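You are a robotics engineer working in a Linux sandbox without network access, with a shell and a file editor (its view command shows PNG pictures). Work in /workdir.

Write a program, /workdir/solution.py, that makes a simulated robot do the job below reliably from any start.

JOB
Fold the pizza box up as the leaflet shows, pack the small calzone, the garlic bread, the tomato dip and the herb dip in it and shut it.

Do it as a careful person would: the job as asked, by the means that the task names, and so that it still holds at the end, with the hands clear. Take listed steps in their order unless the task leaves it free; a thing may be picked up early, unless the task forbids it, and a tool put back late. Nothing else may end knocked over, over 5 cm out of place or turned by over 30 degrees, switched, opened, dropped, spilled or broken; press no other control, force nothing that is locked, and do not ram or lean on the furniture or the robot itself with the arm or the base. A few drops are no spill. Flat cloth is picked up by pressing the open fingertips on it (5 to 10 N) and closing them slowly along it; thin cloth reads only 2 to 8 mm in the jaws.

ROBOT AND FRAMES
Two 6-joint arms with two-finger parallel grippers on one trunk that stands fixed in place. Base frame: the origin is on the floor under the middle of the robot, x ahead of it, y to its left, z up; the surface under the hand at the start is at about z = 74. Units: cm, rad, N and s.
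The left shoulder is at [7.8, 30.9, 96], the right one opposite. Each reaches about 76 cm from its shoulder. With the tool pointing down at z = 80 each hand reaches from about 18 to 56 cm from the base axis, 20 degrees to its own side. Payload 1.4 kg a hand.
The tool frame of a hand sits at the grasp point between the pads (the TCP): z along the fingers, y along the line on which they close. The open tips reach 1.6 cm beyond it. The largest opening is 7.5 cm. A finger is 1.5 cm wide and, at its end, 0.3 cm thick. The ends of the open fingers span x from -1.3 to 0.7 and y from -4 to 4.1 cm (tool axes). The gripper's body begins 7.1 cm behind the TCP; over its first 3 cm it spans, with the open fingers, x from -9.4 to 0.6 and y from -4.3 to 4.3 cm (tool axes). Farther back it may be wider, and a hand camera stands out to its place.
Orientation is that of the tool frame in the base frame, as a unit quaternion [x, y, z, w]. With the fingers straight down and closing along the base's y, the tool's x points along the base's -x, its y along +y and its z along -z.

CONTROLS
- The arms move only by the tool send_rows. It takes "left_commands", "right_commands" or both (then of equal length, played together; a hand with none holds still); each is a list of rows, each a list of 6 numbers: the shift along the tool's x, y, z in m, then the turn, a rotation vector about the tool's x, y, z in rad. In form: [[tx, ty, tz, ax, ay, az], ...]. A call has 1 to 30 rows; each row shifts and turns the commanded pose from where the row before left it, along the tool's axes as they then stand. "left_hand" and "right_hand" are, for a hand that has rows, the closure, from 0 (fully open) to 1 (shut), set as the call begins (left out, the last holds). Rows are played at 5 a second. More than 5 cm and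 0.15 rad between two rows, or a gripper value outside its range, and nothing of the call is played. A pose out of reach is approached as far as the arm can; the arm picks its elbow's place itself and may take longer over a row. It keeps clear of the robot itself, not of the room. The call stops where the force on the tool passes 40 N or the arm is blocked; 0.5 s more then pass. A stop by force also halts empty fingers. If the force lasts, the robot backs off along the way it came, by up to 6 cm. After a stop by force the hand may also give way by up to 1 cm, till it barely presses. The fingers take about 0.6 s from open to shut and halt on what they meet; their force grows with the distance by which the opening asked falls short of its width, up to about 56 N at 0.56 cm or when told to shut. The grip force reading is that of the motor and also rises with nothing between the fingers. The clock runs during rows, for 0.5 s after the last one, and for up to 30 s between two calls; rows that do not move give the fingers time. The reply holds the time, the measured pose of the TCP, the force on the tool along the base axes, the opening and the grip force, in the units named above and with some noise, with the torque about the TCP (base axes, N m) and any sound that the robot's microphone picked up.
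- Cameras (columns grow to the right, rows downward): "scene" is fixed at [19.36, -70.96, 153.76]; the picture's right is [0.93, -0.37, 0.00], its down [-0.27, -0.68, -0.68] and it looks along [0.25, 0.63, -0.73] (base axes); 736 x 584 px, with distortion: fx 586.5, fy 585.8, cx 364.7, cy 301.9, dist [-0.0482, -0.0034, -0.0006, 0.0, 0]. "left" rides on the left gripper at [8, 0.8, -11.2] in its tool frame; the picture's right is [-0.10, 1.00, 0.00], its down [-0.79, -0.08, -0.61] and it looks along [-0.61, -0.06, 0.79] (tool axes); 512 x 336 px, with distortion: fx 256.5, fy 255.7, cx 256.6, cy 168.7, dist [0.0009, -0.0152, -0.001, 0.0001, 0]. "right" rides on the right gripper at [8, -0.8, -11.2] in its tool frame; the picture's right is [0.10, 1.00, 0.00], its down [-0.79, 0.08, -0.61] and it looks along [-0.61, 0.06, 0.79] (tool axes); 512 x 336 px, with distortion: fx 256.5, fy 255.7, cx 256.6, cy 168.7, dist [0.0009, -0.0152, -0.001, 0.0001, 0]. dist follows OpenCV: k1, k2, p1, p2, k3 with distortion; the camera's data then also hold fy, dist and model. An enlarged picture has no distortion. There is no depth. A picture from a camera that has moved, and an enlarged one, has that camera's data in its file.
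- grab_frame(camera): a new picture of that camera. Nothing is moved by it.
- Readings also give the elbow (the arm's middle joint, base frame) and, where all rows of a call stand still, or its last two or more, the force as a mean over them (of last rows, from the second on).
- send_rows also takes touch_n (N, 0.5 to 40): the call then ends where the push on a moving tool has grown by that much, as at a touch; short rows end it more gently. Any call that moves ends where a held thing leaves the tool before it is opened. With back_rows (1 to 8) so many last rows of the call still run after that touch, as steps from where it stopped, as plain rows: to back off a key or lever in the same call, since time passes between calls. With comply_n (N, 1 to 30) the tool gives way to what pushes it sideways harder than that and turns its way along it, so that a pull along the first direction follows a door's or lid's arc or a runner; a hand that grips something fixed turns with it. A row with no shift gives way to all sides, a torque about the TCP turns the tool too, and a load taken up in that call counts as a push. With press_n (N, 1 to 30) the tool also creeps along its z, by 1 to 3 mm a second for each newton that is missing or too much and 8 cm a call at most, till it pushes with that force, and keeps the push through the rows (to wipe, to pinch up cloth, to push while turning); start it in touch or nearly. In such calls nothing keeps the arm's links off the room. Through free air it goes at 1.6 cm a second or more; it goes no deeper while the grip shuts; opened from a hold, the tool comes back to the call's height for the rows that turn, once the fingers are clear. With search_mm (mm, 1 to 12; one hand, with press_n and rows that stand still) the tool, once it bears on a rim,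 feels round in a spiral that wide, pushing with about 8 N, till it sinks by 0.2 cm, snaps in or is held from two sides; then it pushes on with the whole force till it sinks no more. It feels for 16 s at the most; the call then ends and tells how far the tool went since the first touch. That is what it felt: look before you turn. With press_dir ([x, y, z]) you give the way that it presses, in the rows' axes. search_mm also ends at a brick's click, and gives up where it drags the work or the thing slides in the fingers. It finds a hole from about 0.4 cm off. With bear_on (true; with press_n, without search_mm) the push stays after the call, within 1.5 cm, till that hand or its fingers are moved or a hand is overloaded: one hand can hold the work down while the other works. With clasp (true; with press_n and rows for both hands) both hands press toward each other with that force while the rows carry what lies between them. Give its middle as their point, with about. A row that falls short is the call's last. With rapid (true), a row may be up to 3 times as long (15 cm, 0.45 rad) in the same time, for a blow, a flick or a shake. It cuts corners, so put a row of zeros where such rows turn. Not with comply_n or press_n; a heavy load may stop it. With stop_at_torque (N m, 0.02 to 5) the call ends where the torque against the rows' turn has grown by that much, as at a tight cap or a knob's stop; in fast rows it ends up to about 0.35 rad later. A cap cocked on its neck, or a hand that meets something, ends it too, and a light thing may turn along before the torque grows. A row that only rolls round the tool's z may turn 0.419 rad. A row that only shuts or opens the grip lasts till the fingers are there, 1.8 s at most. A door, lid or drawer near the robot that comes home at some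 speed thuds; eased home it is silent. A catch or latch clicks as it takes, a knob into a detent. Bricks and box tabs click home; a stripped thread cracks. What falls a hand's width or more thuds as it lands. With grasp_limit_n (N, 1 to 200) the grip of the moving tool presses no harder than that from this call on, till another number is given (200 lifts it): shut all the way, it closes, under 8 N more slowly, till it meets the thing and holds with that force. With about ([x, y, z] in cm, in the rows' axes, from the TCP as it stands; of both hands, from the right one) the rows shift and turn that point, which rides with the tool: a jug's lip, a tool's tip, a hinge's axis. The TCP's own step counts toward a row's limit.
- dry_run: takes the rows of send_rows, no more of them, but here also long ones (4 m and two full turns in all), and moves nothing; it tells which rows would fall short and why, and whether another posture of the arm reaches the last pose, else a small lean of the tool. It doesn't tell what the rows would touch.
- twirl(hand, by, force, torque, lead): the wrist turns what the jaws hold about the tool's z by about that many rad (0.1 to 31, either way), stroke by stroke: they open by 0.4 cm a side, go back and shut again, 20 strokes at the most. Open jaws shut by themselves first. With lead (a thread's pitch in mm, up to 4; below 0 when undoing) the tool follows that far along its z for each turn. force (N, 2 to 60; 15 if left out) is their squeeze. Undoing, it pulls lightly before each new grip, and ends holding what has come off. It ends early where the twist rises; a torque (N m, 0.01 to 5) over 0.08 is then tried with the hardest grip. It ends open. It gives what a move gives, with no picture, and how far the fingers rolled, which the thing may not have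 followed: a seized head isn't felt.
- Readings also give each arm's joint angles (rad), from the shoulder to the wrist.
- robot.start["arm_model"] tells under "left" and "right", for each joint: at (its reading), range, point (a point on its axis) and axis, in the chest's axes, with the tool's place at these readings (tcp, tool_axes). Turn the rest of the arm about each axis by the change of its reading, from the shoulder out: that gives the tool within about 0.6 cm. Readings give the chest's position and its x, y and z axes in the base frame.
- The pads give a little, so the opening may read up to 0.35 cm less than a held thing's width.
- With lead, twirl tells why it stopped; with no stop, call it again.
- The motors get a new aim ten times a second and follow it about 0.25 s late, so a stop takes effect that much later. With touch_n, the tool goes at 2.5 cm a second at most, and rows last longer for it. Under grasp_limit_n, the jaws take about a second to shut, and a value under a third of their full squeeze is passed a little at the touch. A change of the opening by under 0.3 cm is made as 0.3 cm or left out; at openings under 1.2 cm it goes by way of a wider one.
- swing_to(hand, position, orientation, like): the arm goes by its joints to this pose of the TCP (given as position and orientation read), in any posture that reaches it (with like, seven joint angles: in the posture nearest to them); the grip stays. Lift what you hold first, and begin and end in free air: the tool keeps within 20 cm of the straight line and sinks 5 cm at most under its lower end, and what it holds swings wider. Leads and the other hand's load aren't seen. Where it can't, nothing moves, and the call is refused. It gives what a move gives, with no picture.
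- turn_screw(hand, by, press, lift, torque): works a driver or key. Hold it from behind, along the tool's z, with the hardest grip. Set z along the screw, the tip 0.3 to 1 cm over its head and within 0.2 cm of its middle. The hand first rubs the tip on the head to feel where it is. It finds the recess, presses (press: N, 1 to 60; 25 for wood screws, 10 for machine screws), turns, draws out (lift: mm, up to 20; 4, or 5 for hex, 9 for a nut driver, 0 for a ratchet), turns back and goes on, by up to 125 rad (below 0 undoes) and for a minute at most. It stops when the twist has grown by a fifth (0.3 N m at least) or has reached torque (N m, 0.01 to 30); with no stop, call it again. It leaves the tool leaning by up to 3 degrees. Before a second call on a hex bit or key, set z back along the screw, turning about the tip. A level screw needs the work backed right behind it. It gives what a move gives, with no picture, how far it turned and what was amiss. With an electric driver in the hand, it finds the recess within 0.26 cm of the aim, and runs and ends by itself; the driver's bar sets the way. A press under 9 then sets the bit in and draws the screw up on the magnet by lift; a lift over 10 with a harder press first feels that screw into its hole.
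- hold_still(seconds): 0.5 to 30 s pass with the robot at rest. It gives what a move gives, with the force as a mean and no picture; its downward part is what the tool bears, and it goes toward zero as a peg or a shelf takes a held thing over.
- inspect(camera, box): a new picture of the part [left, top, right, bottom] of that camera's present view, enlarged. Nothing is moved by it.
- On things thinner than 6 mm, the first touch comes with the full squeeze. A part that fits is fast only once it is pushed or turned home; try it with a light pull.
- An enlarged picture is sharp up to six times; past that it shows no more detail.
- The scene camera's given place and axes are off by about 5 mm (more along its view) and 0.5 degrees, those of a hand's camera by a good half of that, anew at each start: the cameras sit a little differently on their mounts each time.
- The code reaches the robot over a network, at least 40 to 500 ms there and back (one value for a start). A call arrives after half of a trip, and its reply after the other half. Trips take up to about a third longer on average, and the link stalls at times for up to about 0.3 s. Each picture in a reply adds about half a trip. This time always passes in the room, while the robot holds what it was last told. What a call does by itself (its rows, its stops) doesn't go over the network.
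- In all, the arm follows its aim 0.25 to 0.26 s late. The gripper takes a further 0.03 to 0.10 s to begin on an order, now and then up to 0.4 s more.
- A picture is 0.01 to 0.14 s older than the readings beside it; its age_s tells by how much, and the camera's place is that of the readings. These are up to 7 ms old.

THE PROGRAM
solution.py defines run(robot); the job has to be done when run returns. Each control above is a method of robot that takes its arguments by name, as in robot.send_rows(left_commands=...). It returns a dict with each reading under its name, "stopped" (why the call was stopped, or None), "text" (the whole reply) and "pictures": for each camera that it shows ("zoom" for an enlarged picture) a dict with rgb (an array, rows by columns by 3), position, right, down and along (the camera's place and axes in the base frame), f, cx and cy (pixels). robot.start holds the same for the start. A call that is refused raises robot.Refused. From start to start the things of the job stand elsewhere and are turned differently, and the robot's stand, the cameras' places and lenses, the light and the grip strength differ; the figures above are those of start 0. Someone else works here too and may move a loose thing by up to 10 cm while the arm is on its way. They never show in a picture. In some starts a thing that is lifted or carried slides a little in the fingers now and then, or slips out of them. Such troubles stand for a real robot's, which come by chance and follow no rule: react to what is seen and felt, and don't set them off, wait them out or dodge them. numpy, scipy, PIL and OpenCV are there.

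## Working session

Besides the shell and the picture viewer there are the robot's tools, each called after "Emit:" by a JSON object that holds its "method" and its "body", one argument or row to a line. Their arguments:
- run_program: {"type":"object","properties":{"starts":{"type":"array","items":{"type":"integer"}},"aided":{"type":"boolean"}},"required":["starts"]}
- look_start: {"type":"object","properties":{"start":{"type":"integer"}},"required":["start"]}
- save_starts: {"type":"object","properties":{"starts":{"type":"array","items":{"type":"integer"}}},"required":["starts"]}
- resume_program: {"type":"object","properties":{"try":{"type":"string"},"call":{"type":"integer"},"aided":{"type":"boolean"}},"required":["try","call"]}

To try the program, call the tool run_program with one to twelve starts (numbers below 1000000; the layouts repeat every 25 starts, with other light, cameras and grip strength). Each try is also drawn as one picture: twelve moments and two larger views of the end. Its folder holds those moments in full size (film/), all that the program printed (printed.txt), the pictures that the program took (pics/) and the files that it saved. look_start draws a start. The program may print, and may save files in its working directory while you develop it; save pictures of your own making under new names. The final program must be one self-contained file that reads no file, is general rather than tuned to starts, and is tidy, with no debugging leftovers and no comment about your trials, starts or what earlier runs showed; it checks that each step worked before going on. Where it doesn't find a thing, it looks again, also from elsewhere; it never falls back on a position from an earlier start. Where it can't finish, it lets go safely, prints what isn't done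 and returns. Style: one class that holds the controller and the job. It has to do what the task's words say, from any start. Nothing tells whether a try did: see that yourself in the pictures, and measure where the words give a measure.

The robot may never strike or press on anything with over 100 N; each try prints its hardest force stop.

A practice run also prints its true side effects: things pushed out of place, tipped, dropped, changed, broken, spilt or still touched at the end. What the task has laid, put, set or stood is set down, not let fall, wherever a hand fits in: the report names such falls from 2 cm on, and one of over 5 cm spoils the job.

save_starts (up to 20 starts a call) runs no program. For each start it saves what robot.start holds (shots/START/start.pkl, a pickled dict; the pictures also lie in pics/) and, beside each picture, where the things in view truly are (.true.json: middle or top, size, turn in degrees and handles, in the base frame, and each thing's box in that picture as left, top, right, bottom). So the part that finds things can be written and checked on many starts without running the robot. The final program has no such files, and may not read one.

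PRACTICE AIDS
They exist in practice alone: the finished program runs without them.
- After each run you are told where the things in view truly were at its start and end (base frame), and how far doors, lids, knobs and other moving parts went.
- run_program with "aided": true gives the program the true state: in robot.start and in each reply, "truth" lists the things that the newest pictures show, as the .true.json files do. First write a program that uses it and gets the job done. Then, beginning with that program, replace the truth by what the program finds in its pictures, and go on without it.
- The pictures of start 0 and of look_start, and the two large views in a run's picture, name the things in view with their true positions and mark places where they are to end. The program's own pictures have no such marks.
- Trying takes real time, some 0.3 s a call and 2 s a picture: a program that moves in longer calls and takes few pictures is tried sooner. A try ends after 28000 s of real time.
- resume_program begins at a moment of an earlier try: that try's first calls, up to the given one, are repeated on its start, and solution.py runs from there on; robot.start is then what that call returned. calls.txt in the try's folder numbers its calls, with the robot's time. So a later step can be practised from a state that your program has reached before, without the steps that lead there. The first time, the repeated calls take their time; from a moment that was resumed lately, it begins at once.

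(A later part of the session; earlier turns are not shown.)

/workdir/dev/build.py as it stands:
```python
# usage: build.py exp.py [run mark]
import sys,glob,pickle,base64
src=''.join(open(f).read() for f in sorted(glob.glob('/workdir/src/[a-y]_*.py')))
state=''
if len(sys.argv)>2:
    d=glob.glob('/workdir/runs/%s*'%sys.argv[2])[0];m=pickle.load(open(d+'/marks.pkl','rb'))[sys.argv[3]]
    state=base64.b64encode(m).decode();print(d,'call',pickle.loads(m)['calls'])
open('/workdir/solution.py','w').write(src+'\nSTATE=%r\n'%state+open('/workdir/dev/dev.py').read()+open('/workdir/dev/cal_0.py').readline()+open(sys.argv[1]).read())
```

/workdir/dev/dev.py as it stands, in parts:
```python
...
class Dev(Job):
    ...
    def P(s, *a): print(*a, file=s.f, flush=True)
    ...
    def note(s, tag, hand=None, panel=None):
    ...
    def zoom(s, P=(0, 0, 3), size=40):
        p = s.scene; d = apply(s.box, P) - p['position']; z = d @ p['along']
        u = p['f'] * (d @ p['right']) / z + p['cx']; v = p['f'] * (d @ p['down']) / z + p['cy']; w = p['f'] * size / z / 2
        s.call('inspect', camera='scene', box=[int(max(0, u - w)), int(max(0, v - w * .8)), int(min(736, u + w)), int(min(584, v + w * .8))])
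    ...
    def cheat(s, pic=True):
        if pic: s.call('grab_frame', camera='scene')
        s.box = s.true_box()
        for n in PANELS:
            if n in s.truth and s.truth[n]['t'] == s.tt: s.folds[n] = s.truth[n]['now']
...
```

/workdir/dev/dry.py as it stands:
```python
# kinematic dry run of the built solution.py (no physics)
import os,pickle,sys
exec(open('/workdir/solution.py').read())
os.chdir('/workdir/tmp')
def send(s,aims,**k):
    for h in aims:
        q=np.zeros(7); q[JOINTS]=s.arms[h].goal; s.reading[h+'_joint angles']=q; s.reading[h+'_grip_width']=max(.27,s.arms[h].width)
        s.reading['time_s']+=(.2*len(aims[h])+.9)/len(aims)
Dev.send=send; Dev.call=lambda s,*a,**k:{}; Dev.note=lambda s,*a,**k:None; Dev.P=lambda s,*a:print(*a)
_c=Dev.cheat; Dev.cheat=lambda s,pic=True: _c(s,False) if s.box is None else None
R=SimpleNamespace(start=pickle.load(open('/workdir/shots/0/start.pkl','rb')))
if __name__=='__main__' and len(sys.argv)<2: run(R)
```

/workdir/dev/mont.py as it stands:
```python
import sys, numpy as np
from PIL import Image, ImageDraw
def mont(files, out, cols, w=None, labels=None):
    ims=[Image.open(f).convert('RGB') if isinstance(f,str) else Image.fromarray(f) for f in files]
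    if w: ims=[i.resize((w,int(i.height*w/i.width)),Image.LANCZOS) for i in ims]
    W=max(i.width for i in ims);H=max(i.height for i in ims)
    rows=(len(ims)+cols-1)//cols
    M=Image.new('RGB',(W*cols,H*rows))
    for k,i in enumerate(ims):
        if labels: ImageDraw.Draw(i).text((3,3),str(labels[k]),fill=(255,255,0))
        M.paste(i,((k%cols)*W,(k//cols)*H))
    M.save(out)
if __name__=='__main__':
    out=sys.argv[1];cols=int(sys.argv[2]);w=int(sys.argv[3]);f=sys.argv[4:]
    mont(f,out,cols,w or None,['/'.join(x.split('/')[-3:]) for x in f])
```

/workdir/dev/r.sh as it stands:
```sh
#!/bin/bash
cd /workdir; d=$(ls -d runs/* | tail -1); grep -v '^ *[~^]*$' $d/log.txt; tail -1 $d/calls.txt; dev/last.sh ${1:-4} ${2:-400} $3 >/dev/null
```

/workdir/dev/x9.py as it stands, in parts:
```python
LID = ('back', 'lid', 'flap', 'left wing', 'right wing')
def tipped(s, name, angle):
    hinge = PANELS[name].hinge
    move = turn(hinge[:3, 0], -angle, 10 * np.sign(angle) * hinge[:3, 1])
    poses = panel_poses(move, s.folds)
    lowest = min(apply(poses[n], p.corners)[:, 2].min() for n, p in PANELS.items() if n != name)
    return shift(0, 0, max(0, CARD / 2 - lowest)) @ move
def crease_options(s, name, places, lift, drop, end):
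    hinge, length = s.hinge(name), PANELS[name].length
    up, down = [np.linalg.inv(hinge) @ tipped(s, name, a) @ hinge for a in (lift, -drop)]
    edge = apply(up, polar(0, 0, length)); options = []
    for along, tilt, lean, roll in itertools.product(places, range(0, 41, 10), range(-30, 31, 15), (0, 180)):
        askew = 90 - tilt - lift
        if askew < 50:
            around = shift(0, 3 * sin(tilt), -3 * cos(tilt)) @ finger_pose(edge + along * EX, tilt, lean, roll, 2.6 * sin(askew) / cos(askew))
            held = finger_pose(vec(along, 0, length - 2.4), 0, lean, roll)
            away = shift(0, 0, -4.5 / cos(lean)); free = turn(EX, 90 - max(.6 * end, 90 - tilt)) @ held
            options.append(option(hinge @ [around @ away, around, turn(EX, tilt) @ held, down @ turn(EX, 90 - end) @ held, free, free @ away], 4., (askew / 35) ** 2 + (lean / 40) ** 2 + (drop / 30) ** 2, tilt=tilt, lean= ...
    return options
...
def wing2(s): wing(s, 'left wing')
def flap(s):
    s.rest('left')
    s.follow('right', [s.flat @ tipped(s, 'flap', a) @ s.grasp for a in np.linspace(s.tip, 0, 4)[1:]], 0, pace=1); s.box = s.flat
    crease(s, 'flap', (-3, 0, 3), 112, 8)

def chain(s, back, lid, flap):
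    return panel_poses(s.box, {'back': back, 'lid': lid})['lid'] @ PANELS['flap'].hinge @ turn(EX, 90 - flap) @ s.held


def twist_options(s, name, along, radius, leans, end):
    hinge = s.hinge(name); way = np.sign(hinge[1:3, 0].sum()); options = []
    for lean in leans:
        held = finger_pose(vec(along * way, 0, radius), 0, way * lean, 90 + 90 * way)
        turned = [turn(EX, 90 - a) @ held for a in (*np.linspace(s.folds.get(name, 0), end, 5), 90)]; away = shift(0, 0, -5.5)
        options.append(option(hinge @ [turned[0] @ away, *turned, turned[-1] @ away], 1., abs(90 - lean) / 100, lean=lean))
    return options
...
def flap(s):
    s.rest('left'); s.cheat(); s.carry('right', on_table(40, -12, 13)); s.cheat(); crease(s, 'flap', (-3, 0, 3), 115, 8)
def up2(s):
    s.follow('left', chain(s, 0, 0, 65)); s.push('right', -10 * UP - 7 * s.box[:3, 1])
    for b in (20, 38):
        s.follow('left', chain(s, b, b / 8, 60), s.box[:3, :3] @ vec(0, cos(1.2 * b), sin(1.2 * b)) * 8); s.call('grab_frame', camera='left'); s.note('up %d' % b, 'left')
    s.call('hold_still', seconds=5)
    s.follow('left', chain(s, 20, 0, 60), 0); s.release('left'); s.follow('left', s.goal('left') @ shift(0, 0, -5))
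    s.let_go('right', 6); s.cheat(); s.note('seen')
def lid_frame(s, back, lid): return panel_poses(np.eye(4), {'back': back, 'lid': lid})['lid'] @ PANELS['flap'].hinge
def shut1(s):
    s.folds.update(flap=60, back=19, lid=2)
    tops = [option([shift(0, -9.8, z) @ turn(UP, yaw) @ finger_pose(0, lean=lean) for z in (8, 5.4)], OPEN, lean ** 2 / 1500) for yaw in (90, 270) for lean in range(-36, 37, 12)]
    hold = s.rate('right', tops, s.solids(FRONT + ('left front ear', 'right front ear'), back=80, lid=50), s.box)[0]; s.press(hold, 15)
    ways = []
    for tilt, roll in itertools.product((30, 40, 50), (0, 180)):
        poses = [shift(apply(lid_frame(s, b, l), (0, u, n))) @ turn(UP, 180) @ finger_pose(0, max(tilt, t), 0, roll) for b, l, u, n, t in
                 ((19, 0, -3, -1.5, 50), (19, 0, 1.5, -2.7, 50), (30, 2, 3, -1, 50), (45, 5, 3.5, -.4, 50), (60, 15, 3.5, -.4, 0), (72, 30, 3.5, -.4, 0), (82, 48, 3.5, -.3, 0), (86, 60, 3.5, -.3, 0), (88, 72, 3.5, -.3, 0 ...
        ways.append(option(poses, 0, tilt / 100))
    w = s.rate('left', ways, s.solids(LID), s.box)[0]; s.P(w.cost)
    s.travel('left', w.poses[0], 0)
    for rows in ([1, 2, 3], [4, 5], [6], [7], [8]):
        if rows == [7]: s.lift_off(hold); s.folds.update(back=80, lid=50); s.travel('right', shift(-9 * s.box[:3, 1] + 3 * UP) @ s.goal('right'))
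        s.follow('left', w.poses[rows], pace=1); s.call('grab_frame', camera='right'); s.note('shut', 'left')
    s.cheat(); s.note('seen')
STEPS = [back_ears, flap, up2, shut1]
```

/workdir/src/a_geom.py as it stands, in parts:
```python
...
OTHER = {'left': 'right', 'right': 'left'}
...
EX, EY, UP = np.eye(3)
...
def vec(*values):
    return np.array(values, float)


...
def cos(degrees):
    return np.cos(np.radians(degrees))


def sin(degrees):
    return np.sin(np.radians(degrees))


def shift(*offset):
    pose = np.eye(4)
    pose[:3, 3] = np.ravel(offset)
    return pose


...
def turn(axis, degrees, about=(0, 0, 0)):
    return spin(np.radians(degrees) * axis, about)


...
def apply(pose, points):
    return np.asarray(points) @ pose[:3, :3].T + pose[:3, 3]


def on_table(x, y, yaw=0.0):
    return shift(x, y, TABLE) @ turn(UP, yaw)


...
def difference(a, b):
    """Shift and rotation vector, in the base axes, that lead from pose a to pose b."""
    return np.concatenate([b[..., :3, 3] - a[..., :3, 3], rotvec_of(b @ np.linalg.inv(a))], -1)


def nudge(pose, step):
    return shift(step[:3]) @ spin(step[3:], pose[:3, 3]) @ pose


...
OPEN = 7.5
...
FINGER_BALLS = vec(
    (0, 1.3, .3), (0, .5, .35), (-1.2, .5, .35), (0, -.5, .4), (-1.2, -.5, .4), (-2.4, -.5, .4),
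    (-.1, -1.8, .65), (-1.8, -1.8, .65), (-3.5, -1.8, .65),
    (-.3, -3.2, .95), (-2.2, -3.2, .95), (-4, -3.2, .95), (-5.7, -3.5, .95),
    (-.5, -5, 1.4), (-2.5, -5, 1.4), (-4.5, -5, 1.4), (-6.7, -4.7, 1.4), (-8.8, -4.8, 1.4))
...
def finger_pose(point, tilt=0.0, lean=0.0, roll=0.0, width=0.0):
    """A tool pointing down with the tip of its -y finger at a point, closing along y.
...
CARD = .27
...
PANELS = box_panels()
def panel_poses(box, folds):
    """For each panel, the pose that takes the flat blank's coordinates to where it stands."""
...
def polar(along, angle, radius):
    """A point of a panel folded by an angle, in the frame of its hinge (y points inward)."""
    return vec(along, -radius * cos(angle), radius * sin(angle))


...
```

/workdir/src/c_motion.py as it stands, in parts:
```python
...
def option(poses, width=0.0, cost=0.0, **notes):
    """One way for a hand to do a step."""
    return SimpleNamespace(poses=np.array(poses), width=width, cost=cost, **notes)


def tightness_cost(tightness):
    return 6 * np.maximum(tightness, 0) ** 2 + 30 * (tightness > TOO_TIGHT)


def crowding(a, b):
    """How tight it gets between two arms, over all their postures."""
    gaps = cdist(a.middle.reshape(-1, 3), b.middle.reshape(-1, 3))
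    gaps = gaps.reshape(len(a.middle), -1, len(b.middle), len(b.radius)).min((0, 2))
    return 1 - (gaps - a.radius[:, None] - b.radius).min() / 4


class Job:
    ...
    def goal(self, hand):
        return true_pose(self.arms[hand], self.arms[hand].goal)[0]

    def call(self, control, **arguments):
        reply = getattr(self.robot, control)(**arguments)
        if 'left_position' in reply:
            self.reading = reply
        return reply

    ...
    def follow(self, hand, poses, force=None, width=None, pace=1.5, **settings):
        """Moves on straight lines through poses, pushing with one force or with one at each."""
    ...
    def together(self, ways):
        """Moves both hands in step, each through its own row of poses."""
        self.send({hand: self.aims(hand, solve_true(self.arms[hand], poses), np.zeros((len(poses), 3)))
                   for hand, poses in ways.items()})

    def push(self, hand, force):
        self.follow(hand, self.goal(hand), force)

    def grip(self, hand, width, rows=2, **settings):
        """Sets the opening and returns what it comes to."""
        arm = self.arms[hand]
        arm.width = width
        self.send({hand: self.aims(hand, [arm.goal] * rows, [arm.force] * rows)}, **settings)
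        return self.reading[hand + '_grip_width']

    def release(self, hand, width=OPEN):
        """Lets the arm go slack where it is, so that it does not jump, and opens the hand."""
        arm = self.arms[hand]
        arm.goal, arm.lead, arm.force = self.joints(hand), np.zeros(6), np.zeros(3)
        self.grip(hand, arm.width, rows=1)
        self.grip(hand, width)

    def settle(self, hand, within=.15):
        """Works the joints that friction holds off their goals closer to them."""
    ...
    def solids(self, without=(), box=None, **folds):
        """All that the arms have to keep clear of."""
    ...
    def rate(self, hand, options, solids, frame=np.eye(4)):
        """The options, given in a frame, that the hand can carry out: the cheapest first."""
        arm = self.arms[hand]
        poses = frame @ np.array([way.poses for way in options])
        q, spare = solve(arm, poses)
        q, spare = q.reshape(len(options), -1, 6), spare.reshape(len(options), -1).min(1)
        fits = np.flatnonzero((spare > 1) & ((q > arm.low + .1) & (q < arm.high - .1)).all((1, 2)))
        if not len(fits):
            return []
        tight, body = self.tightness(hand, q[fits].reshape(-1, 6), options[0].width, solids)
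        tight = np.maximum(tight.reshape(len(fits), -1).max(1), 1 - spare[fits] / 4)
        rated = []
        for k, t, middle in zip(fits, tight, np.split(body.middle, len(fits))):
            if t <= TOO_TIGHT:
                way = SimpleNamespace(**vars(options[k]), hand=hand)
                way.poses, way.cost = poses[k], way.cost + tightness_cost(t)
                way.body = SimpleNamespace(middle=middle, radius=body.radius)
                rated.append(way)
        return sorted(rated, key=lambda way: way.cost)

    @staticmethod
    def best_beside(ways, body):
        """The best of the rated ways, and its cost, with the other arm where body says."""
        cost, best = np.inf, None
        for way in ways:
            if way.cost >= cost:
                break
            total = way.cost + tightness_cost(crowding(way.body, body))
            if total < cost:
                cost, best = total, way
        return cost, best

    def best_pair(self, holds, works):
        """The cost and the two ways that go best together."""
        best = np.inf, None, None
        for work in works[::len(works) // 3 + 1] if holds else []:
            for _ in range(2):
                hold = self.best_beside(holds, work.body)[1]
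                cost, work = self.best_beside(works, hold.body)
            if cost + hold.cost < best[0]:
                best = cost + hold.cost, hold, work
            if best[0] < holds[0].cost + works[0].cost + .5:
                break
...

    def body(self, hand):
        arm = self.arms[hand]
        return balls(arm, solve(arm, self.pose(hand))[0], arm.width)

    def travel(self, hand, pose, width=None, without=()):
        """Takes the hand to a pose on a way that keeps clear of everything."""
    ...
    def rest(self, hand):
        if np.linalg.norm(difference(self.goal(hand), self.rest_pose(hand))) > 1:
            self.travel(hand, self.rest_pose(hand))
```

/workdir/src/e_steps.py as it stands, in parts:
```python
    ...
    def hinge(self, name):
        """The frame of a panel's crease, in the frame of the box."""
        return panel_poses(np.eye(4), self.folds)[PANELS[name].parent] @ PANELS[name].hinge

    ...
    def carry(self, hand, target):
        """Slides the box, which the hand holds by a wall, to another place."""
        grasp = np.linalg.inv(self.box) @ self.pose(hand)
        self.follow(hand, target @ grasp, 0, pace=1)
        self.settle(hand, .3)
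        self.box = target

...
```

```bash
cd /workdir && python3 - <<'E'
s=open('src/c_motion.py').read()
s=s.replace("""way = SimpleNamespace(**vars(options[k]), hand=hand)""","""way = SimpleNamespace(**vars(options[k]), hand=hand, q=q[k])""")
s=s.replace("""    def body(self, hand):""","""    @staticmethod
    def best_chain(stages):
        \"\"\"One rated pose from each stage, so that the joints move little: the cost and the poses.\"\"\"
        if not all(stages):
            return np.inf, None
        costs, chains, last = np.zeros(1), [[]], None
        for ways in stages:
            q = np.array([way.q[0] for way in ways])
            moves = np.zeros((1, len(q))) if last is None else cdist(last, q, 'sqeuclidean')
            total = costs[:, None] + 2 * moves + 4 * moves ** 2 + [way.cost for way in ways]
            chains = [chains[k] + [way.poses[0]] for k, way in zip(total.argmin(0), ways)]
            costs, last = total.min(0), q
        return costs.min() / len(stages), np.array(chains[costs.argmin()])

    def body(self, hand):""")
open('src/c_motion.py','w').write(s)
s=open('dev/x9.py').read()
a=s.index("def up2(s):")
s=s[:a]+'''def up2(s):
    s.follow('left', chain(s, 0, 0, 65)); s.push('right', -10 * UP - 7 * s.box[:3, 1])
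    for b in (20, 38):
        s.follow('left', chain(s, b, b / 8, 60), s.box[:3, :3] @ vec(0, cos(1.2 * b), sin(1.2 * b)) * 8); s.call('grab_frame', camera='left'); s.note('up %d' % b, 'left')
    s.call('hold_still', seconds=5)
    s.follow('left', chain(s, 20, 0, 60), 0); s.release('left'); s.follow('left', s.goal('left') @ shift(0, 0, -5))
    s.push('right', -8 * UP); s.cheat(); s.note('seen')
def lid_frame(back, lid): return panel_poses(np.eye(4), {'back': back, 'lid': lid})['lid'] @ PANELS['flap'].hinge
def poke_options(point, normal, least):
    options = []
    for tilt, lean, roll in itertools.product(range(-100, 101, 20), range(-60, 61, 20), range(0, 360, 30)):
        pose = finger_pose(point, tilt, lean, roll); into = pose[:3, 2] @ normal
        if into > sin(least): options.append(option([pose], cost=.5 * (1 - into)))
    return options
LID_WAY = ((19, 0, -3, -1.5, -25), (19, 0, 1.5, -2, -25), (30, 2, 2.5, -.8, -15), (45, 5, 5, -.4, 10), (58, 12, 8, -.4, 20), (75, 22, 9, -.4, 20), (90, 30, 8, -.4, 30), (90, 46, 8, -.4, 30), (90, 60, 8, -.4, 30), (90, 76, 8, -.4, 40), (90, 90, 8, -.4, 50))
def cradle_options(s, flap):
    options = []
    for lean, roll in itertools.product(range(-20, 21, 10), (0, 180)):
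        poses, widths = [], []
        for lid, f in ((66, flap), (66, (flap + 105) / 2), (66, 105), (73, 105), (80, 105)):
            F = lid_frame(88, lid); a, b = apply(F, polar(0, f - 3, 2.6)), apply(F, (0, 3.6, -CARD / 2))
            w = np.linalg.norm(b - a); widths.append(w)
            poses.append(finger_pose(a, np.degrees(np.arctan2(*(b - a)[:0:-1])), lean, roll, w))
        options.append(option([poses[0] @ shift(0, 0, -6), *poses], 5., lean ** 2 / 200, widths=widths))
    return options
def shut1(s):
    s.folds.update(flap=s.truth['flap']['now'] if s.truth['flap']['now'] > 30 else 60, back=19, lid=2)
    s.cr = s.rate('right', cradle_options(s, s.folds['flap']), s.solids(PANELS), s.box)[0]; stages = []
    for k, (b, l, u, n, least) in enumerate(LID_WAY):
        F = lid_frame(b, l); ways = s.rate('left', poke_options(apply(F, (0, u, n)), F[:3, 2], least), s.solids(LID if k in (1, 2) else (), back=b, lid=l), s.box)
        other = s.body('right') if k < 7 else s.cr.body
        for w in ways: w.cost += tightness_cost(crowding(w.body, other))
        stages.append(ways)
    cost, s.way = s.best_chain(stages); s.P([len(w) for w in stages], cost, s.cr.cost)
    s.travel('left', s.way[0], 0)
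    for rows in ([1, 2, 3], [4], [5], [6], [7], [8]):
        if rows == [7]: s.release('right', 3); s.follow('right', shift(5 * UP) @ s.goal('right')); s.follow('right', shift(-10 * s.box[:3, 1] + 3 * UP) @ s.goal('right'))
        s.follow('left', s.way[rows], pace=1); s.zoom((0, 0, 8), 45); s.note('shut', 'left')
def shut2(s):
    s.folds.update(back=90, lid=60); w = s.cr
    s.travel('right', w.poses[0], w.widths[0]); s.follow('right', w.poses[1], pace=.8); s.settle('right', .3); s.zoom((0, -6, 8), 25); s.note('cradle', 'right')
    for k in (1, 2): s.follow('right', w.poses[k + 1], width=w.widths[k]); s.note('fold', 'right')
    s.zoom((0, -6, 8), 25)
    s.follow('right', w.poses[4], pace=.8); s.settle('right', .2); s.note('low', 'right'); s.follow('right', w.poses[5], pace=.5); s.zoom((0, -6, 8), 25); s.note('in', 'right')
    s.follow('left', s.way[9], pace=.8); s.follow('left', shift(-1.2 * UP) @ s.way[9], -3 * UP, pace=.5); s.note('keeps', 'left')
    s.release('right', 6); s.follow('right', s.goal('right') @ shift(0, 0, -5)); s.zoom((0, -6, 8), 25); s.note('free', 'right')
    s.follow('left', s.way[10], -10 * UP, pace=.5); s.note('home', 'left'); s.call('hold_still', seconds=5); s.note('home', 'left')
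    s.push('left', 0); s.follow('left', shift(5 * UP) @ s.goal('left'), pace=.5); s.zoom((0, 0, 5), 35); s.note('off', 'left'); s.call('hold_still', seconds=20); s.zoom((0, 0, 5), 35); s.note('later')
STEPS = [back_ears, flap, up2, shut1, shut2]
'''
open('dev/x9.py','w').write(s)
E
python3 dev/build.py dev/x9.py 053 wing2 && time python3 dev/dry.py
```

```text
/workdir/runs/053_start0 call 672
left back ear 5 2.623674353881493 -16 -30 0
right back ear 6 0.9225000000000001 0 40 180
== back_ears: call 672, 722 s
--- flap 0.7346938775510203 0.0 20 0 40 0 -3
expected z 16.088529585425817
== flap: call 672, 746 s
== up2: call 672, 764 s
[20, 19, 35, 11, 30, 73, 97, 111, 102, 74, 25] 0.8798465728286277 0.5
== shut1: call 672, 793 s
== shut2: call 672, 823 s
real	0m1.599s
user	0m1.530s
sys	0m0.132s
```

Emit:
{"method": "resume_program", "body": {
  "try": "053_start0",
  "call": 672,
  "aided": true
}}

```text
start 0: the program ran to its end; ended at 927 s after 175 calls; force stops 0; side effects: none; picture: runs/056_start0/film.png
truly, at the start (base frame, cm): pizza box middle [47.5, -14.2, 74.1], turned -1.0 degrees; small calzone middle [54.0, 33.8, 76.5], turned 142.0 degrees; pizza box inside top [47.5, -14.0, 74.3], turned -1.0 degrees; garlic bread middle [43.7, 42.0, 76.2], turned 142.0 degrees; tomato dip middle [33.7, -41.8, 75.5], turned -107.0 degrees; herb dip middle [56.1, -43.2, 75.5], turned 125.0 degrees; serving board middle [49.4, 37.6, 74.5], turned 52.0 degrees; pizza box left side middle [35.4, -13.9, 74.1], turned to 0.0 degrees (shut 90.0, open 0.0); pizza box left front ear middle [35.1, -26.7, 74.1], turned to -0.0 degrees (shut 90.0, open 0.0); pizza box left back ear middle [35.7, -1.3, 74.1], turned to 0.0 degrees (shut 90.0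, open 0.0); pizza box lid flap middle [48.4, 22.2, 74.1], turned to 0.0 degrees (shut 90.0, open 0.0); pizza box front wall middle [47.2, -26.8, 74.1], turned to -0.0 degrees (shut 90.0, open 0.0); pizza box back wall middle [47.8, -1.6, 74.1], turned to -0.0 degrees (shut 90.0, open 0.0); pizza box wall top middle [47.1, -29.6, 74.1], turned to -0.0 degrees (shut 90.0, open 0.0); pizza box inner wall middle [47.1, -32.4, 74.1], turned to 0.0 degrees (shut 90.0, open 0.0); pizza box left lid wing middle [37.0, 11.1, 74.1], turned to 0.0 degrees (shut 90.0, open 0.0)
truly, at the end (base frame, cm): pizza box middle [39.9, -12.5, 74.2], turned 13.0 degrees; small calzone middle [54.0, 33.8, 76.5], turned 142.0 degrees; pizza box inside top [39.9, -12.3, 74.3], turned 13.0 degrees; garlic bread middle [43.7, 42.0, 76.2], turned 142.0 degrees; tomato dip middle [33.7, -41.8, 75.5], turned -107.0 degrees; herb dip middle [56.1, -43.2, 75.5], turned 125.0 degrees; pizza box wall top middle [42.2, -22.1, 79.1], turned to 88.2 degrees (shut 90.0, open 0.0); pizza box inner wall middle [42.1, -21.7, 76.7], turned to 91.0 degrees (shut 90.0, open 0.0); pizza box front wall middle [42.3, -22.4, 76.6], turned to 89.4 degrees (shut 90.0, open 0.0); pizza box left front ear middle [35.6, -23.6, 76.6], turned to 89.6 degrees (shut 90.0, open 0.0); pizza box right side middle [49.3, -10.2, 76.6], turned to 89.4 degrees (shut 90.0, open 0.0); pizza box left side middle [30.5, -14.7, 76.6], turned to 89.2 degrees (shut 90.0, open 0.0); pizza box right back ear middle [44.3, -0.5, 76.6], turned to 73.5 degrees (shut 90.0, open 0.0); pizza box left back ear middle [30.5, -3.6, 76.6], turned to 68.4 degrees (shut 90.0, open 0.0); pizza box back wall middle [37.0, -0.2, 74.2], turned to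 -0.0 degrees (shut 90.0, open 0.0); pizza box lid middle [34.3, 11.5, 75.8], turned to 9.8 degrees (shut 90.0, open 0.0)
truly, parts that move: pizza box left side turns from 90 (shut) to 0 (open) degrees: 0 at the start, 0 to 89.2 on the way, 89.2 at the end; pizza box left front ear turns from 90 (shut) to 0 (open) degrees: -0 at the start, -0 to 89.9 on the way, 89.6 at the end; pizza box left back ear turns from 90 (shut) to 0 (open) degrees: 0 at the start, 0 to 117.4 on the way, 68.4 at the end; pizza box lid flap turns from 90 (shut) to 0 (open) degrees: 0 at the start, -7.2 to 115.2 on the way, 70.2 at the end; pizza box front wall turns from 90 (shut) to 0 (open) degrees: -0 at the start, -0 to 90.5 on the way, 89.4 at the end; pizza box back wall turns from 90 (shut) to 0 (open) degrees: -0 at the start, -2.4 to 0.4 on the way, -0 at the end; pizza box wall top turns from 90 (shut) to 0 (open) degrees: -0 at the start, -0 to 91.4 on the way, 88.2 at the end; pizza box inner wall turns from 90 (shut) to 0 (open) degrees: 0 at the start, 0 to 92.6 on the way, 91 at the end
```

```bash
cd /workdir && dev/r.sh; cat dev/last.sh; ls $(ls -d runs/* | tail -1)/pics
```

```text
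left back ear 4 2.716925491835263 -16 -30 0
ear l [-3.6 9. 3.5] e [ 0.2 -0.2 0.1] F [ 1. 1. -1.] w7.49 pb=[39.0, -2.9, 74.1]/20/0 ls=89 lfe=90 lbe=117 fl=-6 fr=90 to=88 in=92 lw=87 li=1 rfe=90 rs=89 rbe=71 rw=82
free lbe=68
right back ear 6 0.9225000000000001 0 40 180
ear l [3.7 8.5 2.3] e [ 0. 0.1 -0.1] F [-0. 1. -2.] w7.49 pb=[39.0, -2.9, 74.2]/20/0 rbe=132
free pb=[39.0, -2.9, 74.1]/20/0 rbe=79
== back_ears: call 720, 767 s
--- flap 0.7346938775510203 0.0 20 0 40 0 -3
tipped r [ -0.4 -11. 1.5] e [ 0. -0.2 0.2] F [-2. 1. 2.] w0.86 z0.3 pb=[40.2, -12.6, 77.4]/14/18 ba=-2 in=93 li=-1
around l [ 3.1 32.9 15.2] e [ 0.1 -0. -0.2] F [ 0. 1. -1.] w7.49 z13.2 pb=[40.2, -12.6, 77.4]/14/19
expected z 16.088529585425817
shut l [ 2.9 33.1 15.3] e [-0.1 0.1 -0.1] F [-0. 1. 0.] w0.20 z14.4 pb=[40.2, -13.1, 77.4]/13/18 fl=36 li=1
down l [ 3.1 35.3 2.3] e [ 0.1 -0.2 0.3] F [2. 1. 4.] w0.20 z1.7 pb=[40.0, -12.5, 74.2]/13/0 fl=50 to=89 in=92 li=0
over l [ 3.2 33.2 2.4] e [ 0.2 -0.3 0.1] F [ 1. -8. 12.] w0.20 z2.0 pb=[39.9, -11.7, 74.2]/13/0 fl=115 ba=0
== flap: call 753, 807 s
up 20 l [ 3. 33.3 11. ] e [ 0. 0.4 -0. ] F [-1. -6. -4.] w0.20 pb=[39.8, -12.0, 74.3]/13/1 lbe=69 fl=62 fr=91 to=90 in=91 li=11
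up 38 l [ 3.1 28.4 18.1] e [0.1 0.6 0.1] F [-2. -1. -5.] w0.20 pb=[39.9, -11.9, 74.7]/13/3 fl=60 to=91 in=89 li=31
seen pb=[39.9, -12.5, 74.1]/13/0 lbe=68 fl=59 to=89 in=91 li=10
== up2: call 775, 833 s
[19, 19, 38, 12, 29, 75, 100, 111, 101, 73, 25] 0.8988040597859827 0.5
shut l [ 0.3 23.1 14.5] e [0.3 0. 0.2] F [ 0. 0. -2.] w0.00 fl=70
shut l [ 0. 17.1 14.2] e [ 0. 0.1 -0.5] F [-1. 1. 0.] w0.00 pb=[39.9, -12.4, 74.1]/13/0
shut l [ 0. 10.6 14.7] e [ 0. 0.1 -0.4] F [-1. 1. 1.] w0.00
shut l [ 0.2 4.8 14.7] e [ 0.2 -0. -0.3] F [-1. 1. 0.] w0.00
shut l [ 0.1 2.5 12.7] e [ 0.1 0.1 -0.5] F [-0. 2. 0.] w0.00 pb=[39.9, -12.4, 74.2]/13/0 fr=89 to=88
shut l [ 0.1 0.6 10.7] e [ 0.1 0. -0.3] F [-1. 1. 0.] w0.00
== shut1: call 803, 865 s
cradle r [ 0.2 -6.5 12.1] e [ 0.2 0. -0. ] F [-2. 0. -0.] w5.58
fold r [-0.4 -6. 11.3] e [-0.4 0.2 -0.4] F [-0. -0. 1.] w4.88
fold r [-0.5 -5.6 11.2] e [-0.5 0.1 -0.3] F [ 0. -0. 2.] w4.06
low r [ 0.1 -6.3 9.5] e [0.1 0.1 0. ] F [ 1. 0. -1.] w4.06
in r [-0.4 -6.6 7.2] e [-0.4 0.2 -0.2] F [0. 1. 1.] w4.06
keeps l [ 0.1 -0.2 5. ] e [ 0.1 0.6 -1.9] F [0. 1. 1.] w0.00
free r [-1.3 -9. 11.6] e [-0.1 0. 0.1] F [-0. -0. -1.] w5.97
home l [-1. 2.6 0.4] e [-1. 3.8 -5. ] F [-1. 3. 4.] w0.00 pb=[39.9, -12.4, 74.1]/13/0 rbe=74
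home l [-1. 2.6 0.4] e [-1. 3.8 -5. ] F [-1. 2. 5.] w0.00
off l [ 0.4 -0.8 9.4] e [ 0.4 0.4 -1. ] F [ 0. -0. -2.] w0.00 pb=[39.9, -12.5, 74.2]/13/0
later
== shut2: call 847, 927 s
847 926.8 s inspect
#!/bin/bash
# usage: last.sh cols width [glob]
d=$(ls -d /workdir/runs/* | tail -1); echo $d
python3 /workdir/dev/mont.py /workdir/tmp/m.jpg ${1:-4} ${2:-400} $(ls $d/pics/*${3}.png | grep -v /000_)
734_left.json
734_left.png
739_scene.json
739_scene.png
744_scene.json
744_scene.png
758_left.json
758_left.png
761_left.json
761_left.png
780_left.json
780_left.png
783_left.json
783_left.png
786_scene.json
786_scene.png
791_scene.json
791_scene.png
800_left.json
800_left.png
816_scene.json
816_scene.png
823_left.json
823_left.png
826_left.json
826_left.png
838_scene.json
838_scene.png
843_zoom.json
843_zoom.png
846_zoom.json
846_zoom.png
849_zoom.json
849_zoom.png
852_zoom.json
852_zoom.png
863_zoom.json
863_zoom.png
866_zoom.json
866_zoom.png
875_zoom.json
875_zoom.png
880_zoom.json
880_zoom.png
890_zoom.json
890_zoom.png
901_zoom.json
901_zoom.png
909_zoom.json
909_zoom.png
912_zoom.json
912_zoom.png
```

```bash
cd /workdir
python3 - <<'E'
s=open('dev/x9.py').read()
a=s.index("def twist_options"); b=s.index("def flap(s):\n    s.rest('left'); s.cheat()")
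s=s[:a]+'''def sweep_options(s, name, angle, rise=0):
    face = s.hinge(name) @ turn(EX, -angle); normal = face[:3, 2]; options = []
    x, z, radius = FINGER_BALLS.T
    for tilt, lean, roll in itertools.product(range(-30, 31, 15), range(-30, 31, 15), range(0, 360, 30)):
        pose = finger_pose(vec(0, 0, 1.9), tilt, lean, roll)
        middles = apply(pose, np.c_[x, .8 * radius * np.sign(pose[:3, 1] @ normal), z])
        ahead = np.where(middles[:, 2] < 5.2, middles @ normal + radius, 0); k = ahead.argmax()
        if ahead[k] < 1.7:
            place = apply(face, (0, -3.7, -CARD / 2)) - radius[k] * normal - middles[k]
            options.append(option([shift(*place[:2], rise) @ pose], cost=ahead[k] ** 2 / 3 + (tilt ** 2 + lean ** 2) / 3000))
    return options
def sweep(s, name, end, hand='left'):
    stages = []; other = s.body(OTHER[hand]); start = s.folds.get(name, 0) - 25
    for a in np.linspace(start, end, 6):
        ways = s.rate(hand, sweep_options(s, name, a), s.solids((name,)), s.box)
        for w in ways: w.cost += tightness_cost(crowding(w.body, other))
        stages.append(ways)
    cost, way = s.best_chain(stages); s.P(name, [len(w) for w in stages], cost)
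    s.travel(hand, shift(5 * UP) @ way[0], 0); s.follow(hand, way[:-1]); s.follow(hand, way[-1], pace=.7); s.settle(hand, .2)
    s.call('grab_frame', camera=hand); s.note('over', hand); s.call('hold_still', seconds=10)
    s.follow(hand, [*way[-2:-6:-1], shift(5 * UP) @ way[-5]]); s.call('grab_frame', camera=hand); s.note('free', hand); s.folds[name] = 90
def back_ears(s):
    s.rest('left')
    s.follow('right', [s.flat @ tipped(s, 'flap', a) @ s.grasp for a in np.linspace(s.tip, 0, 4)[1:]], 0, pace=1); s.box = s.flat; s.cheat()
    s.carry('right', on_table(39, -3, 20)); s.push('right', -8 * UP); s.cheat()
    for name in ('left back ear', 'right back ear'): sweep(s, name, 156)
'''+s[b:]
s=s.replace("def shut1(s):\n","def shut1(s):\n    assert s.truth['back']['now'] > 8 or s.calls < 680\n")
open('dev/x9.py','w').write(s)
E
python3 dev/build.py dev/x9.py 053 wing2 && time python3 dev/dry.py
```

```text
/workdir/runs/053_start0 call 672
left back ear [11, 21, 27, 31, 41, 58] 0.8376354150250113
right back ear [54, 60, 55, 53, 57, 64] 0.36424109977033553
== back_ears: call 672, 727 s
--- flap 0.7346938775510203 0.0 20 0 40 0 -3
expected z 16.088529585425817
== flap: call 672, 751 s
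== up2: call 672, 770 s
[20, 19, 35, 11, 30, 73, 97, 111, 104, 74, 25] 0.8798465728286277 0.5
== shut1: call 672, 799 s
== shut2: call 672, 829 s
real	0m1.370s
user	0m1.449s
sys	0m0.088s
```

Emit:
{"method": "resume_program", "body": {
  "try": "053_start0",
  "call": 672,
  "aided": true
}}

```text
start 0: the program ran to its end; ended at 826 s after 98 calls; force stops 0; side effects: pz box front is still touched; pz box inner is still touched; picture: runs/057_start0/film.png
truly, at the start (base frame, cm): pizza box middle [47.5, -14.2, 74.1], turned -1.0 degrees; small calzone middle [54.0, 33.8, 76.5], turned 142.0 degrees; pizza box inside top [47.5, -14.0, 74.3], turned -1.0 degrees; garlic bread middle [43.7, 42.0, 76.2], turned 142.0 degrees; tomato dip middle [33.7, -41.8, 75.5], turned -107.0 degrees; herb dip middle [56.1, -43.2, 75.5], turned 125.0 degrees; serving board middle [49.4, 37.6, 74.5], turned 52.0 degrees; pizza box left side middle [35.4, -13.9, 74.1], turned to 0.0 degrees (shut 90.0, open 0.0); pizza box left front ear middle [35.1, -26.7, 74.1], turned to -0.0 degrees (shut 90.0, open 0.0); pizza box left back ear middle [35.7, -1.3, 74.1], turned to 0.0 degrees (shut 90.0, open 0.0); pizza box lid flap middle [48.4, 22.2, 74.1], turned to 0.0 degrees (shut 90.0, open 0.0); pizza box front wall middle [47.2, -26.8, 74.1], turned to -0.0 degrees (shut 90.0, open 0.0); pizza box back wall middle [47.8, -1.6, 74.1], turned to -0.0 degrees (shut 90.0, open 0.0); pizza box wall top middle [47.1, -29.6, 74.1], turned to -0.0 degrees (shut 90.0, open 0.0); pizza box inner wall middle [47.1, -32.4, 74.1], turned to 0.0 degrees (shut 90.0, open 0.0); pizza box left lid wing middle [37.0, 11.1, 74.1], turned to 0.0 degrees (shut 90.0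, open 0.0)
truly, at the end (base frame, cm): pizza box middle [39.9, -12.2, 74.1], turned 13.0 degrees; small calzone middle [54.0, 33.8, 76.5], turned 142.0 degrees; pizza box inside top [39.9, -12.0, 74.3], turned 13.0 degrees; garlic bread middle [43.7, 42.0, 76.2], turned 142.0 degrees; tomato dip middle [33.7, -41.8, 75.5], turned -107.0 degrees; herb dip middle [56.1, -43.2, 75.5], turned 125.0 degrees; pizza box inner wall middle [42.1, -21.4, 76.6], turned to 91.8 degrees (shut 90.0, open 0.0); pizza box front wall middle [42.2, -22.1, 76.6], turned to 90.4 degrees (shut 90.0, open 0.0); pizza box wall top middle [42.1, -21.7, 79.1], turned to 88.8 degrees (shut 90.0, open 0.0); pizza box left side middle [30.5, -14.4, 76.6], turned to 89.2 degrees (shut 90.0, open 0.0); pizza box right side middle [49.4, -10.0, 76.6], turned to 89.2 degrees (shut 90.0, open 0.0); pizza box lid flap middle [31.8, 23.3, 74.3], turned to -6.5 degrees (shut 90.0, open 0.0); pizza box right lid wing middle [43.6, 14.3, 76.3], turned to 82.1 degrees (shut 90.0, open 0.0); pizza box lid middle [34.4, 11.9, 74.4], turned to 0.8 degrees (shut 90.0, open 0.0); pizza box left lid wing middle [25.3, 10.1, 76.3], turned to 86.5 degrees (shut 90.0, open 0.0); pizza box left back ear middle [31.0, -4.1, 76.6], turned to 87.6 degrees (shut 90.0, open 0.0)
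truly, parts that move: pizza box left side turns from 90 (shut) to 0 (open) degrees: 0 at the start, 0 to 89.2 on the way, 89.2 at the end; pizza box left front ear turns from 90 (shut) to 0 (open) degrees: -0 at the start, -0 to 89.7 on the way, 89.7 at the end; pizza box left back ear turns from 90 (shut) to 0 (open) degrees: 0 at the start, 0 to 146.8 on the way, 87.6 at the end; pizza box lid flap turns from 90 (shut) to 0 (open) degrees: 0 at the start, -7.2 to 0 on the way, -6.5 at the end; pizza box front wall turns from 90 (shut) to 0 (open) degrees: -0 at the start, -0 to 90.4 on the way, 90.4 at the end; pizza box back wall turns from 90 (shut) to 0 (open) degrees: -0 at the start, -2.5 to 0.4 on the way, -2.5 at the end; pizza box wall top turns from 90 (shut) to 0 (open) degrees: -0 at the start, -0 to 88.8 on the way, 88.8 at the end; pizza box inner wall turns from 90 (shut) to 0 (open) degrees: 0 at the start, 0 to 92.6 on the way, 91.8 at the end
```

```bash
cd /workdir && dev/r.sh 4 400 zoom
```

```text
left back ear [11, 21, 27, 30, 40, 57] 0.8377980034953115
over l [-6.7 7.1 1.8] e [ 0.1 -0. -0.1] F [ 0. 1. -1.] w0.00 pb=[38.9, -3.0, 74.1]/20/0 ls=89 lfe=90 lbe=147 fl=-6 fr=90 to=88 in=92 lw=87 li=1 rfe=90 rs=89 rbe=71 rw=82
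free l [-6.2 12.6 7.1] e [ 0. -0.1 0.2] F [-0. -0. -1.] w0.00 lbe=88
right back ear [52, 60, 55, 51, 56, 64] 0.37973292439279005
over l [6. 5.7 1.8] e [-0.1 -0.1 -0.1] F [-1. 1. -2.] w0.00 rbe=153
free l [ 6.9 12.2 6.9] e [0. 0.2 0. ] F [-0. 0. -1.] w0.00 pb=[39.0, -3.0, 74.1]/20/0 rbe=92
== back_ears: call 714, 759 s
--- flap 0.7346938775510203 0.0 20 0 40 0 -3
tipped r [ -0.3 -10.7 1.5] e [-0. -0.2 0.2] F [-1. -0. 2.] w0.86 z12.6 pb=[40.0, -12.7, 77.2]/14/18 ba=-2 in=93 li=-1
around l [ 3.1 33.1 15.4] e [0.1 0.1 0. ] F [ 1. 3. -0.] w7.49 z12.4 pb=[40.1, -13.0, 77.3]/13/18 li=-2
expected z 16.088529585425817
shut l [ 3. 32.4 16. ] e [-0. -0.6 0.6] F [-0. 2. -1.] w0.00 z10.6 pb=[40.2, -13.6, 77.2]/14/17 fl=-7 li=-3
down l [ 2.5 34.9 2.1] e [-0.5 -0.5 0.1] F [-0. 1. 1.] w0.00 z0.3 pb=[39.9, -11.9, 74.1]/13/0 fl=-6 in=92 li=1
over l [ 2.9 33.6 2.2] e [-0.1 0. 0. ] F [ 0. 1. -0.] w0.00 z0.3
== flap: call 747, 800 s
up 20 l [ 2.2 36.2 11.2] e [-0.8 3.4 0.2] F [ 2. -0. -1.] w0.00 pb=[39.9, -12.1, 74.1]/13/0 to=89
up 38 l [ 1.9 31.4 19.5] e [-1.1 3.6 1.5] F [-2. 2. -0.] w0.00 pb=[39.9, -12.2, 74.1]/13/0
seen
== up2: call 769, 826 s
Traceback (most recent call last):
  File "solution.py", line 962, in run
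    if step.__name__ not in s.done: step(s); s.mark(step.__name__)
  File "solution.py", line 1107, in shut1
    assert s.truth['back']['now'] > 8 or s.calls < 680
AssertionError
end
770 825.9 s grab_framels: cannot access '/workdir/runs/057_start0/pics/*zoom.png': No such file or directory
Traceback (most recent call last):
  File "/workdir/dev/mont.py", line 15, in <module>
    mont(f,out,cols,w or None,['/'.join(x.split('/')[-3:]) for x in f])
    ~~~~^^^^^^^^^^^^^^^^^^^^^^^^^^^^^^^^^^^^^^^^^^^^^^^^^^^^^^^^^^^^^^^
  File "/workdir/dev/mont.py", line 6, in mont
    W=max(i.width for i in ims);H=max(i.height for i in ims)
ValueError: max() iterable argument is empty
```

```bash
cd /workdir
python3 - <<'E'
s=open('dev/x9.py').read()
def part(a,b): return s[s.index(a):s.index(b)]
out=part("LID =","def crease_options")+part("def sweep_options","def back_ears")+'''def back_ears(s):
    s.carry('right', on_table(39, -3, 20)); s.push('right', -8 * UP); s.cheat()
    for name in ('left back ear', 'right back ear'): sweep(s, name, 158)
    s.rest('left'); s.carry('right', on_table(40, -10, 13)); s.cheat()
def lift_options(s):
    options = []
    for tip, askew, bent, along, lean, roll in itertools.product((18, 26), (15, 30), (0, -20), (-4, 0, 4), range(-30, 31, 15), (0, 180)):
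        held = finger_pose(vec(along, 0, .8), 0, lean, roll)
        way = ((tip, -5, 0, askew), (0, 30, 6, 10), (0, 52, 15, bent / 2), (0, 75, 25, bent), (0, 40, 6, 0))
        poses = [tipped(s, 'flap', t) @ lid_frame(b, l) @ turn(EX, 90 - f) @ held for t, b, l, f in way]
        around = poses[0] @ shift(0, -2 * sin(askew) * cos(roll), 0); away = shift(0, 0, -5.5 / cos(lean))
        options.append(option([around @ away, around, *poses, poses[-1] @ away], 4., (askew / 35) ** 2 + (lean / 40) ** 2 - bent / 100, tip=tip, info=(tip, askew, bent, along, lean)))
    return options
def lid_up(s):
    hand, other = 'left', 'right'; grasp = np.linalg.inv(s.box) @ s.goal(other); s.folds.update(back=0, lid=0, flap=0)
    cost, w = s.best_beside(s.rate(hand, lift_options(s), s.solids(PANELS), s.box), s.body(other)); s.P(cost, w.info)
    shares = np.linspace(0, 1, 10); tips = s.box @ np.array([tipped(s, 'flap', w.tip * k) for k in shares])
    s.together({other: tips @ grasp}); s.settle(other, .3)
    box, s.box = s.box, tips[-1] @ turn(EX, -3, (0, -10, 0)); s.travel(hand, w.poses[0], OPEN); s.box = box
    s.follow(hand, w.poses[1]); s.settle(hand, .3); s.zoom((0, 30, 14), 25); s.note('around', hand, 'flap')
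    s.grip(hand, 0, rows=3, grasp_limit_n=200); s.note('shut', hand, 'flap')
    step = difference(w.poses[1], w.poses[3])
    s.together({other: tips[::-1] @ grasp, hand: [nudge(w.poses[1], step * k) for k in shares]}); s.push(other, -10 * UP); s.call('grab_frame', camera=other); s.note('down', hand)
    s.follow(hand, w.poses[4:6], [s.box[:3, :3] @ vec(0, cos(a), sin(a)) * 2 for a in (65, 95)]); s.call('hold_still', seconds=5); s.zoom((0, 8, 12), 45); s.note('up', hand)
    s.follow(hand, w.poses[[4, 6]], 0); s.release(hand); s.follow(hand, w.poses[7]); s.cheat(); s.note('seen')
def wing_options(s, name):
    hinge = s.hinge(name); way = np.sign(hinge[0, 3]); options = []
    for lean in (90, 75, 60):
        held = finger_pose(vec(3.0 * way, 0, 2.3), 0, way * lean, 90 + 90 * way)
        turned = [turn(EX, 90 - a) @ held for a in (0, 50, 100, 150, 90)]; away = shift(0, 0, -5.5)
        options.append(option(hinge @ [turned[0] @ away, *turned, turned[-1] @ away], 1., abs(75 - lean) / 100, lean=lean))
    return options
def wings(s):
    hand = 'left'
    for name in ('right wing', 'left wing'):
        cost, w = s.best_beside(s.rate(hand, wing_options(s, name), s.solids(PANELS), s.box), s.body('right')); s.P(name, cost, w.lean)
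        s.travel(hand, w.poses[0], OPEN); s.follow(hand, w.poses[1]); s.settle(hand, .3); s.call('grab_frame', camera=hand); s.note('around', hand)
        s.grip(hand, 0, rows=3); s.note('shut', hand)
        s.follow(hand, w.poses[2:5]); s.settle(hand, .3); s.call('grab_frame', camera=hand); s.note('over', hand); s.call('hold_still', seconds=12)
        s.follow(hand, w.poses[5]); s.release(hand, 4); s.follow(hand, w.poses[6]); s.folds[name] = 85; s.cheat(); s.note('free', hand)
def flap_options(s):
    options = []; back, lid = s.folds['back'], s.folds['lid']
    for askew, low, along, lean, roll in itertools.product((0, 20), (0, 10, 20), (-3, 0, 3), range(-30, 31, 15), (0, 180)):
        held = finger_pose(vec(along, 0, 1.7), 0, lean, roll)
        poses = [lid_frame(b, l) @ turn(EX, 90 - f) @ held for b, l, f in ((back, lid, askew), ((back + low) / 2, 0, 60), (low, 0, 112), (low + 10, 0, 65), (40, 4, 60), (25, 2, 60))]
        around = poses[0] @ shift(0, -2.5 * sin(askew) * cos(roll), 0); away = shift(0, 0, -4.5 / cos(lean))
        options.append(option([around @ away, around, *poses[1:], poses[-1] @ away], 4., (askew / 35) ** 2 + (lean / 40) ** 2 - low / 100, info=(askew, low, along, lean)))
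    return options
def flap2(s):
    hand = 'left'
    cost, w = s.best_beside(s.rate(hand, flap_options(s), s.solids(PANELS), s.box), s.body('right')); s.P(cost, w.info)
    s.travel(hand, w.poses[0], OPEN); s.follow(hand, w.poses[1]); s.settle(hand, .3); s.call('grab_frame', camera=hand); s.note('around', hand)
    s.grip(hand, 0, rows=3); s.note('shut', hand)
    s.follow(hand, w.poses[2:4]); s.settle(hand, .3); s.call('hold_still', seconds=5); s.call('grab_frame', camera='scene'); s.note('over', hand)
    s.follow(hand, w.poses[4:7]); s.release(hand); s.follow(hand, w.poses[7]); s.cheat(); s.note('seen')
'''+part("def lid_frame","STEPS =").replace("or s.calls < 680","or s.calls < 600")+"STEPS = [back_ears, lid_up, wings, flap2, shut1, shut2]\n"
out=out.replace("s.follow(hand, w.poses[7]); s.cheat(); s.note('seen')\ndef wing_options","s.follow(hand, w.poses[7]); s.folds.update(back=38, lid=5); s.cheat(); s.note('seen')\ndef wing_options")
open('dev/x10.py','w').write(out)
E
python3 dev/build.py dev/x10.py 053 handle && time python3 dev/dry.py
```

```text
/workdir/runs/053_start0 call 598
left back ear [11, 21, 28, 32, 41, 59] 0.8392648172639235
right back ear [75, 72, 66, 62, 60, 65] 0.3275307922544376
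== back_ears: call 598, 630 s
0.8610962814142431 (26, 15, -20, 4, 15)
== lid_up: call 598, 658 s
Traceback (most recent call last):
  File "<string>", line 962, in run
  File "<string>", line 1031, in wings
AttributeError: 'NoneType' object has no attribute 'lean'

real	0m1.127s
user	0m1.212s
sys	0m0.076s
```

```bash
cd /workdir && cat > tmp/t.py <<'E'
import sys; sys.argv=['a','b']
exec(open('/workdir/dev/dry.py').read())
s=Dev(R)
arm=s.arms['left']
for back in (25,35,45):
  s.folds.update(back=back,lid=5)
  print('back',back)
  for yaw in (0,15,30):
    print(' yaw',yaw)
    for x in (36,40,44,48):
      row=''
      for y in range(-30,3,4):
        s.box=on_table(x,y,yaw)
        c=[s.rate('left',wing_options(s,n),s.solids(PANELS),s.box) for n in ('right wing','left wing')]
        row+=' '+''.join('%d'%min(9,w[0].cost*3) if w else '-' for w in c)
      print('  x',x,row)
E
python3 tmp/t.py
```

```text
back 25
 yaw 0
  x 36  1- 6- -- -- -- -- -- -- --
  x 40  3- 9- -- -- -- -- -- -- --
  x 44  -- -- -- -- -- -- -- -- --
  x 48  -- -- -- -- -- -- -- -- --
 yaw 15
  x 36  0- 0- 0- 0- 2- 3- -- -- --
  x 40  0- 0- 0- 0- 0- 7- -- -- --
  x 44  0- 0- 0- 0- 4- -- -- -- --
  x 48  0- 0- 0- 3- -- -- -- -- --
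 yaw 30
  x 36  -- -- -- -- -- -- -- -- --
  x 40  0- 0- 0- 0- 3- 9- 9- -- --
  x 44  0- 0- 0- 0- 1- 4- 3- 5- --
  x 48  0- 0- 0- 0- 0- 0- 1- 1- --
back 35
 yaw 0
  x 36  2- 6- -- -- -- -- -- -- --
  x 40  5- 9- -- -- -- -- -- -- --
  x 44  -- -- -- -- -- -- -- -- --
  x 48  -- -- -- -- -- -- -- -- --
 yaw 15
  x 36  0- 0- 0- 0- 0- 1- 8- -- --
  x 40  0- 0- 0- 0- 0- 5- -- -- --
  x 44  0- 0- 0- 1- 6- -- -- -- --
  x 48  0- 0- 0- 3- 9- -- -- -- --
 yaw 30
  x 36  0- 0- 0- 0- 1- 3- 6- 7- 8-
  x 40  0- 0- 0- 0- 0- 0- 1- 2- 6-
  x 44  0- 0- 0- 0- 0- 0- 0- 0- 6-
  x 48  0- 0- 0- 0- 0- 0- 0- 1- 8-
back 45
 yaw 0
  x 36  7- 5- 9- -- -- -- -- -- --
  x 40  -- -- -- -- -- -- -- -- --
  x 44  -- -- -- -- -- -- -- -- --
  x 48  -- -- -- -- -- -- -- -- --
 yaw 15
  x 36  0- 0- 0- 0- 0- 2- 7- -- --
  x 40  03 03 03 03 35 9- -- -- --
  x 44  00 01 03 17 5- -- -- -- --
  x 48  -2 44 16 26 76 -- -- -- --
 yaw 30
  x 36  0- 0- 0- 0- 0- 0- 0- 0- 2-
  x 40  0- 0- 0- 0- 0- 0- 0- 0- 3-
  x 44  07 07 07 07 07 07 07 17 5-
  x 48  00 00 00 00 00 00 01 36 --
```

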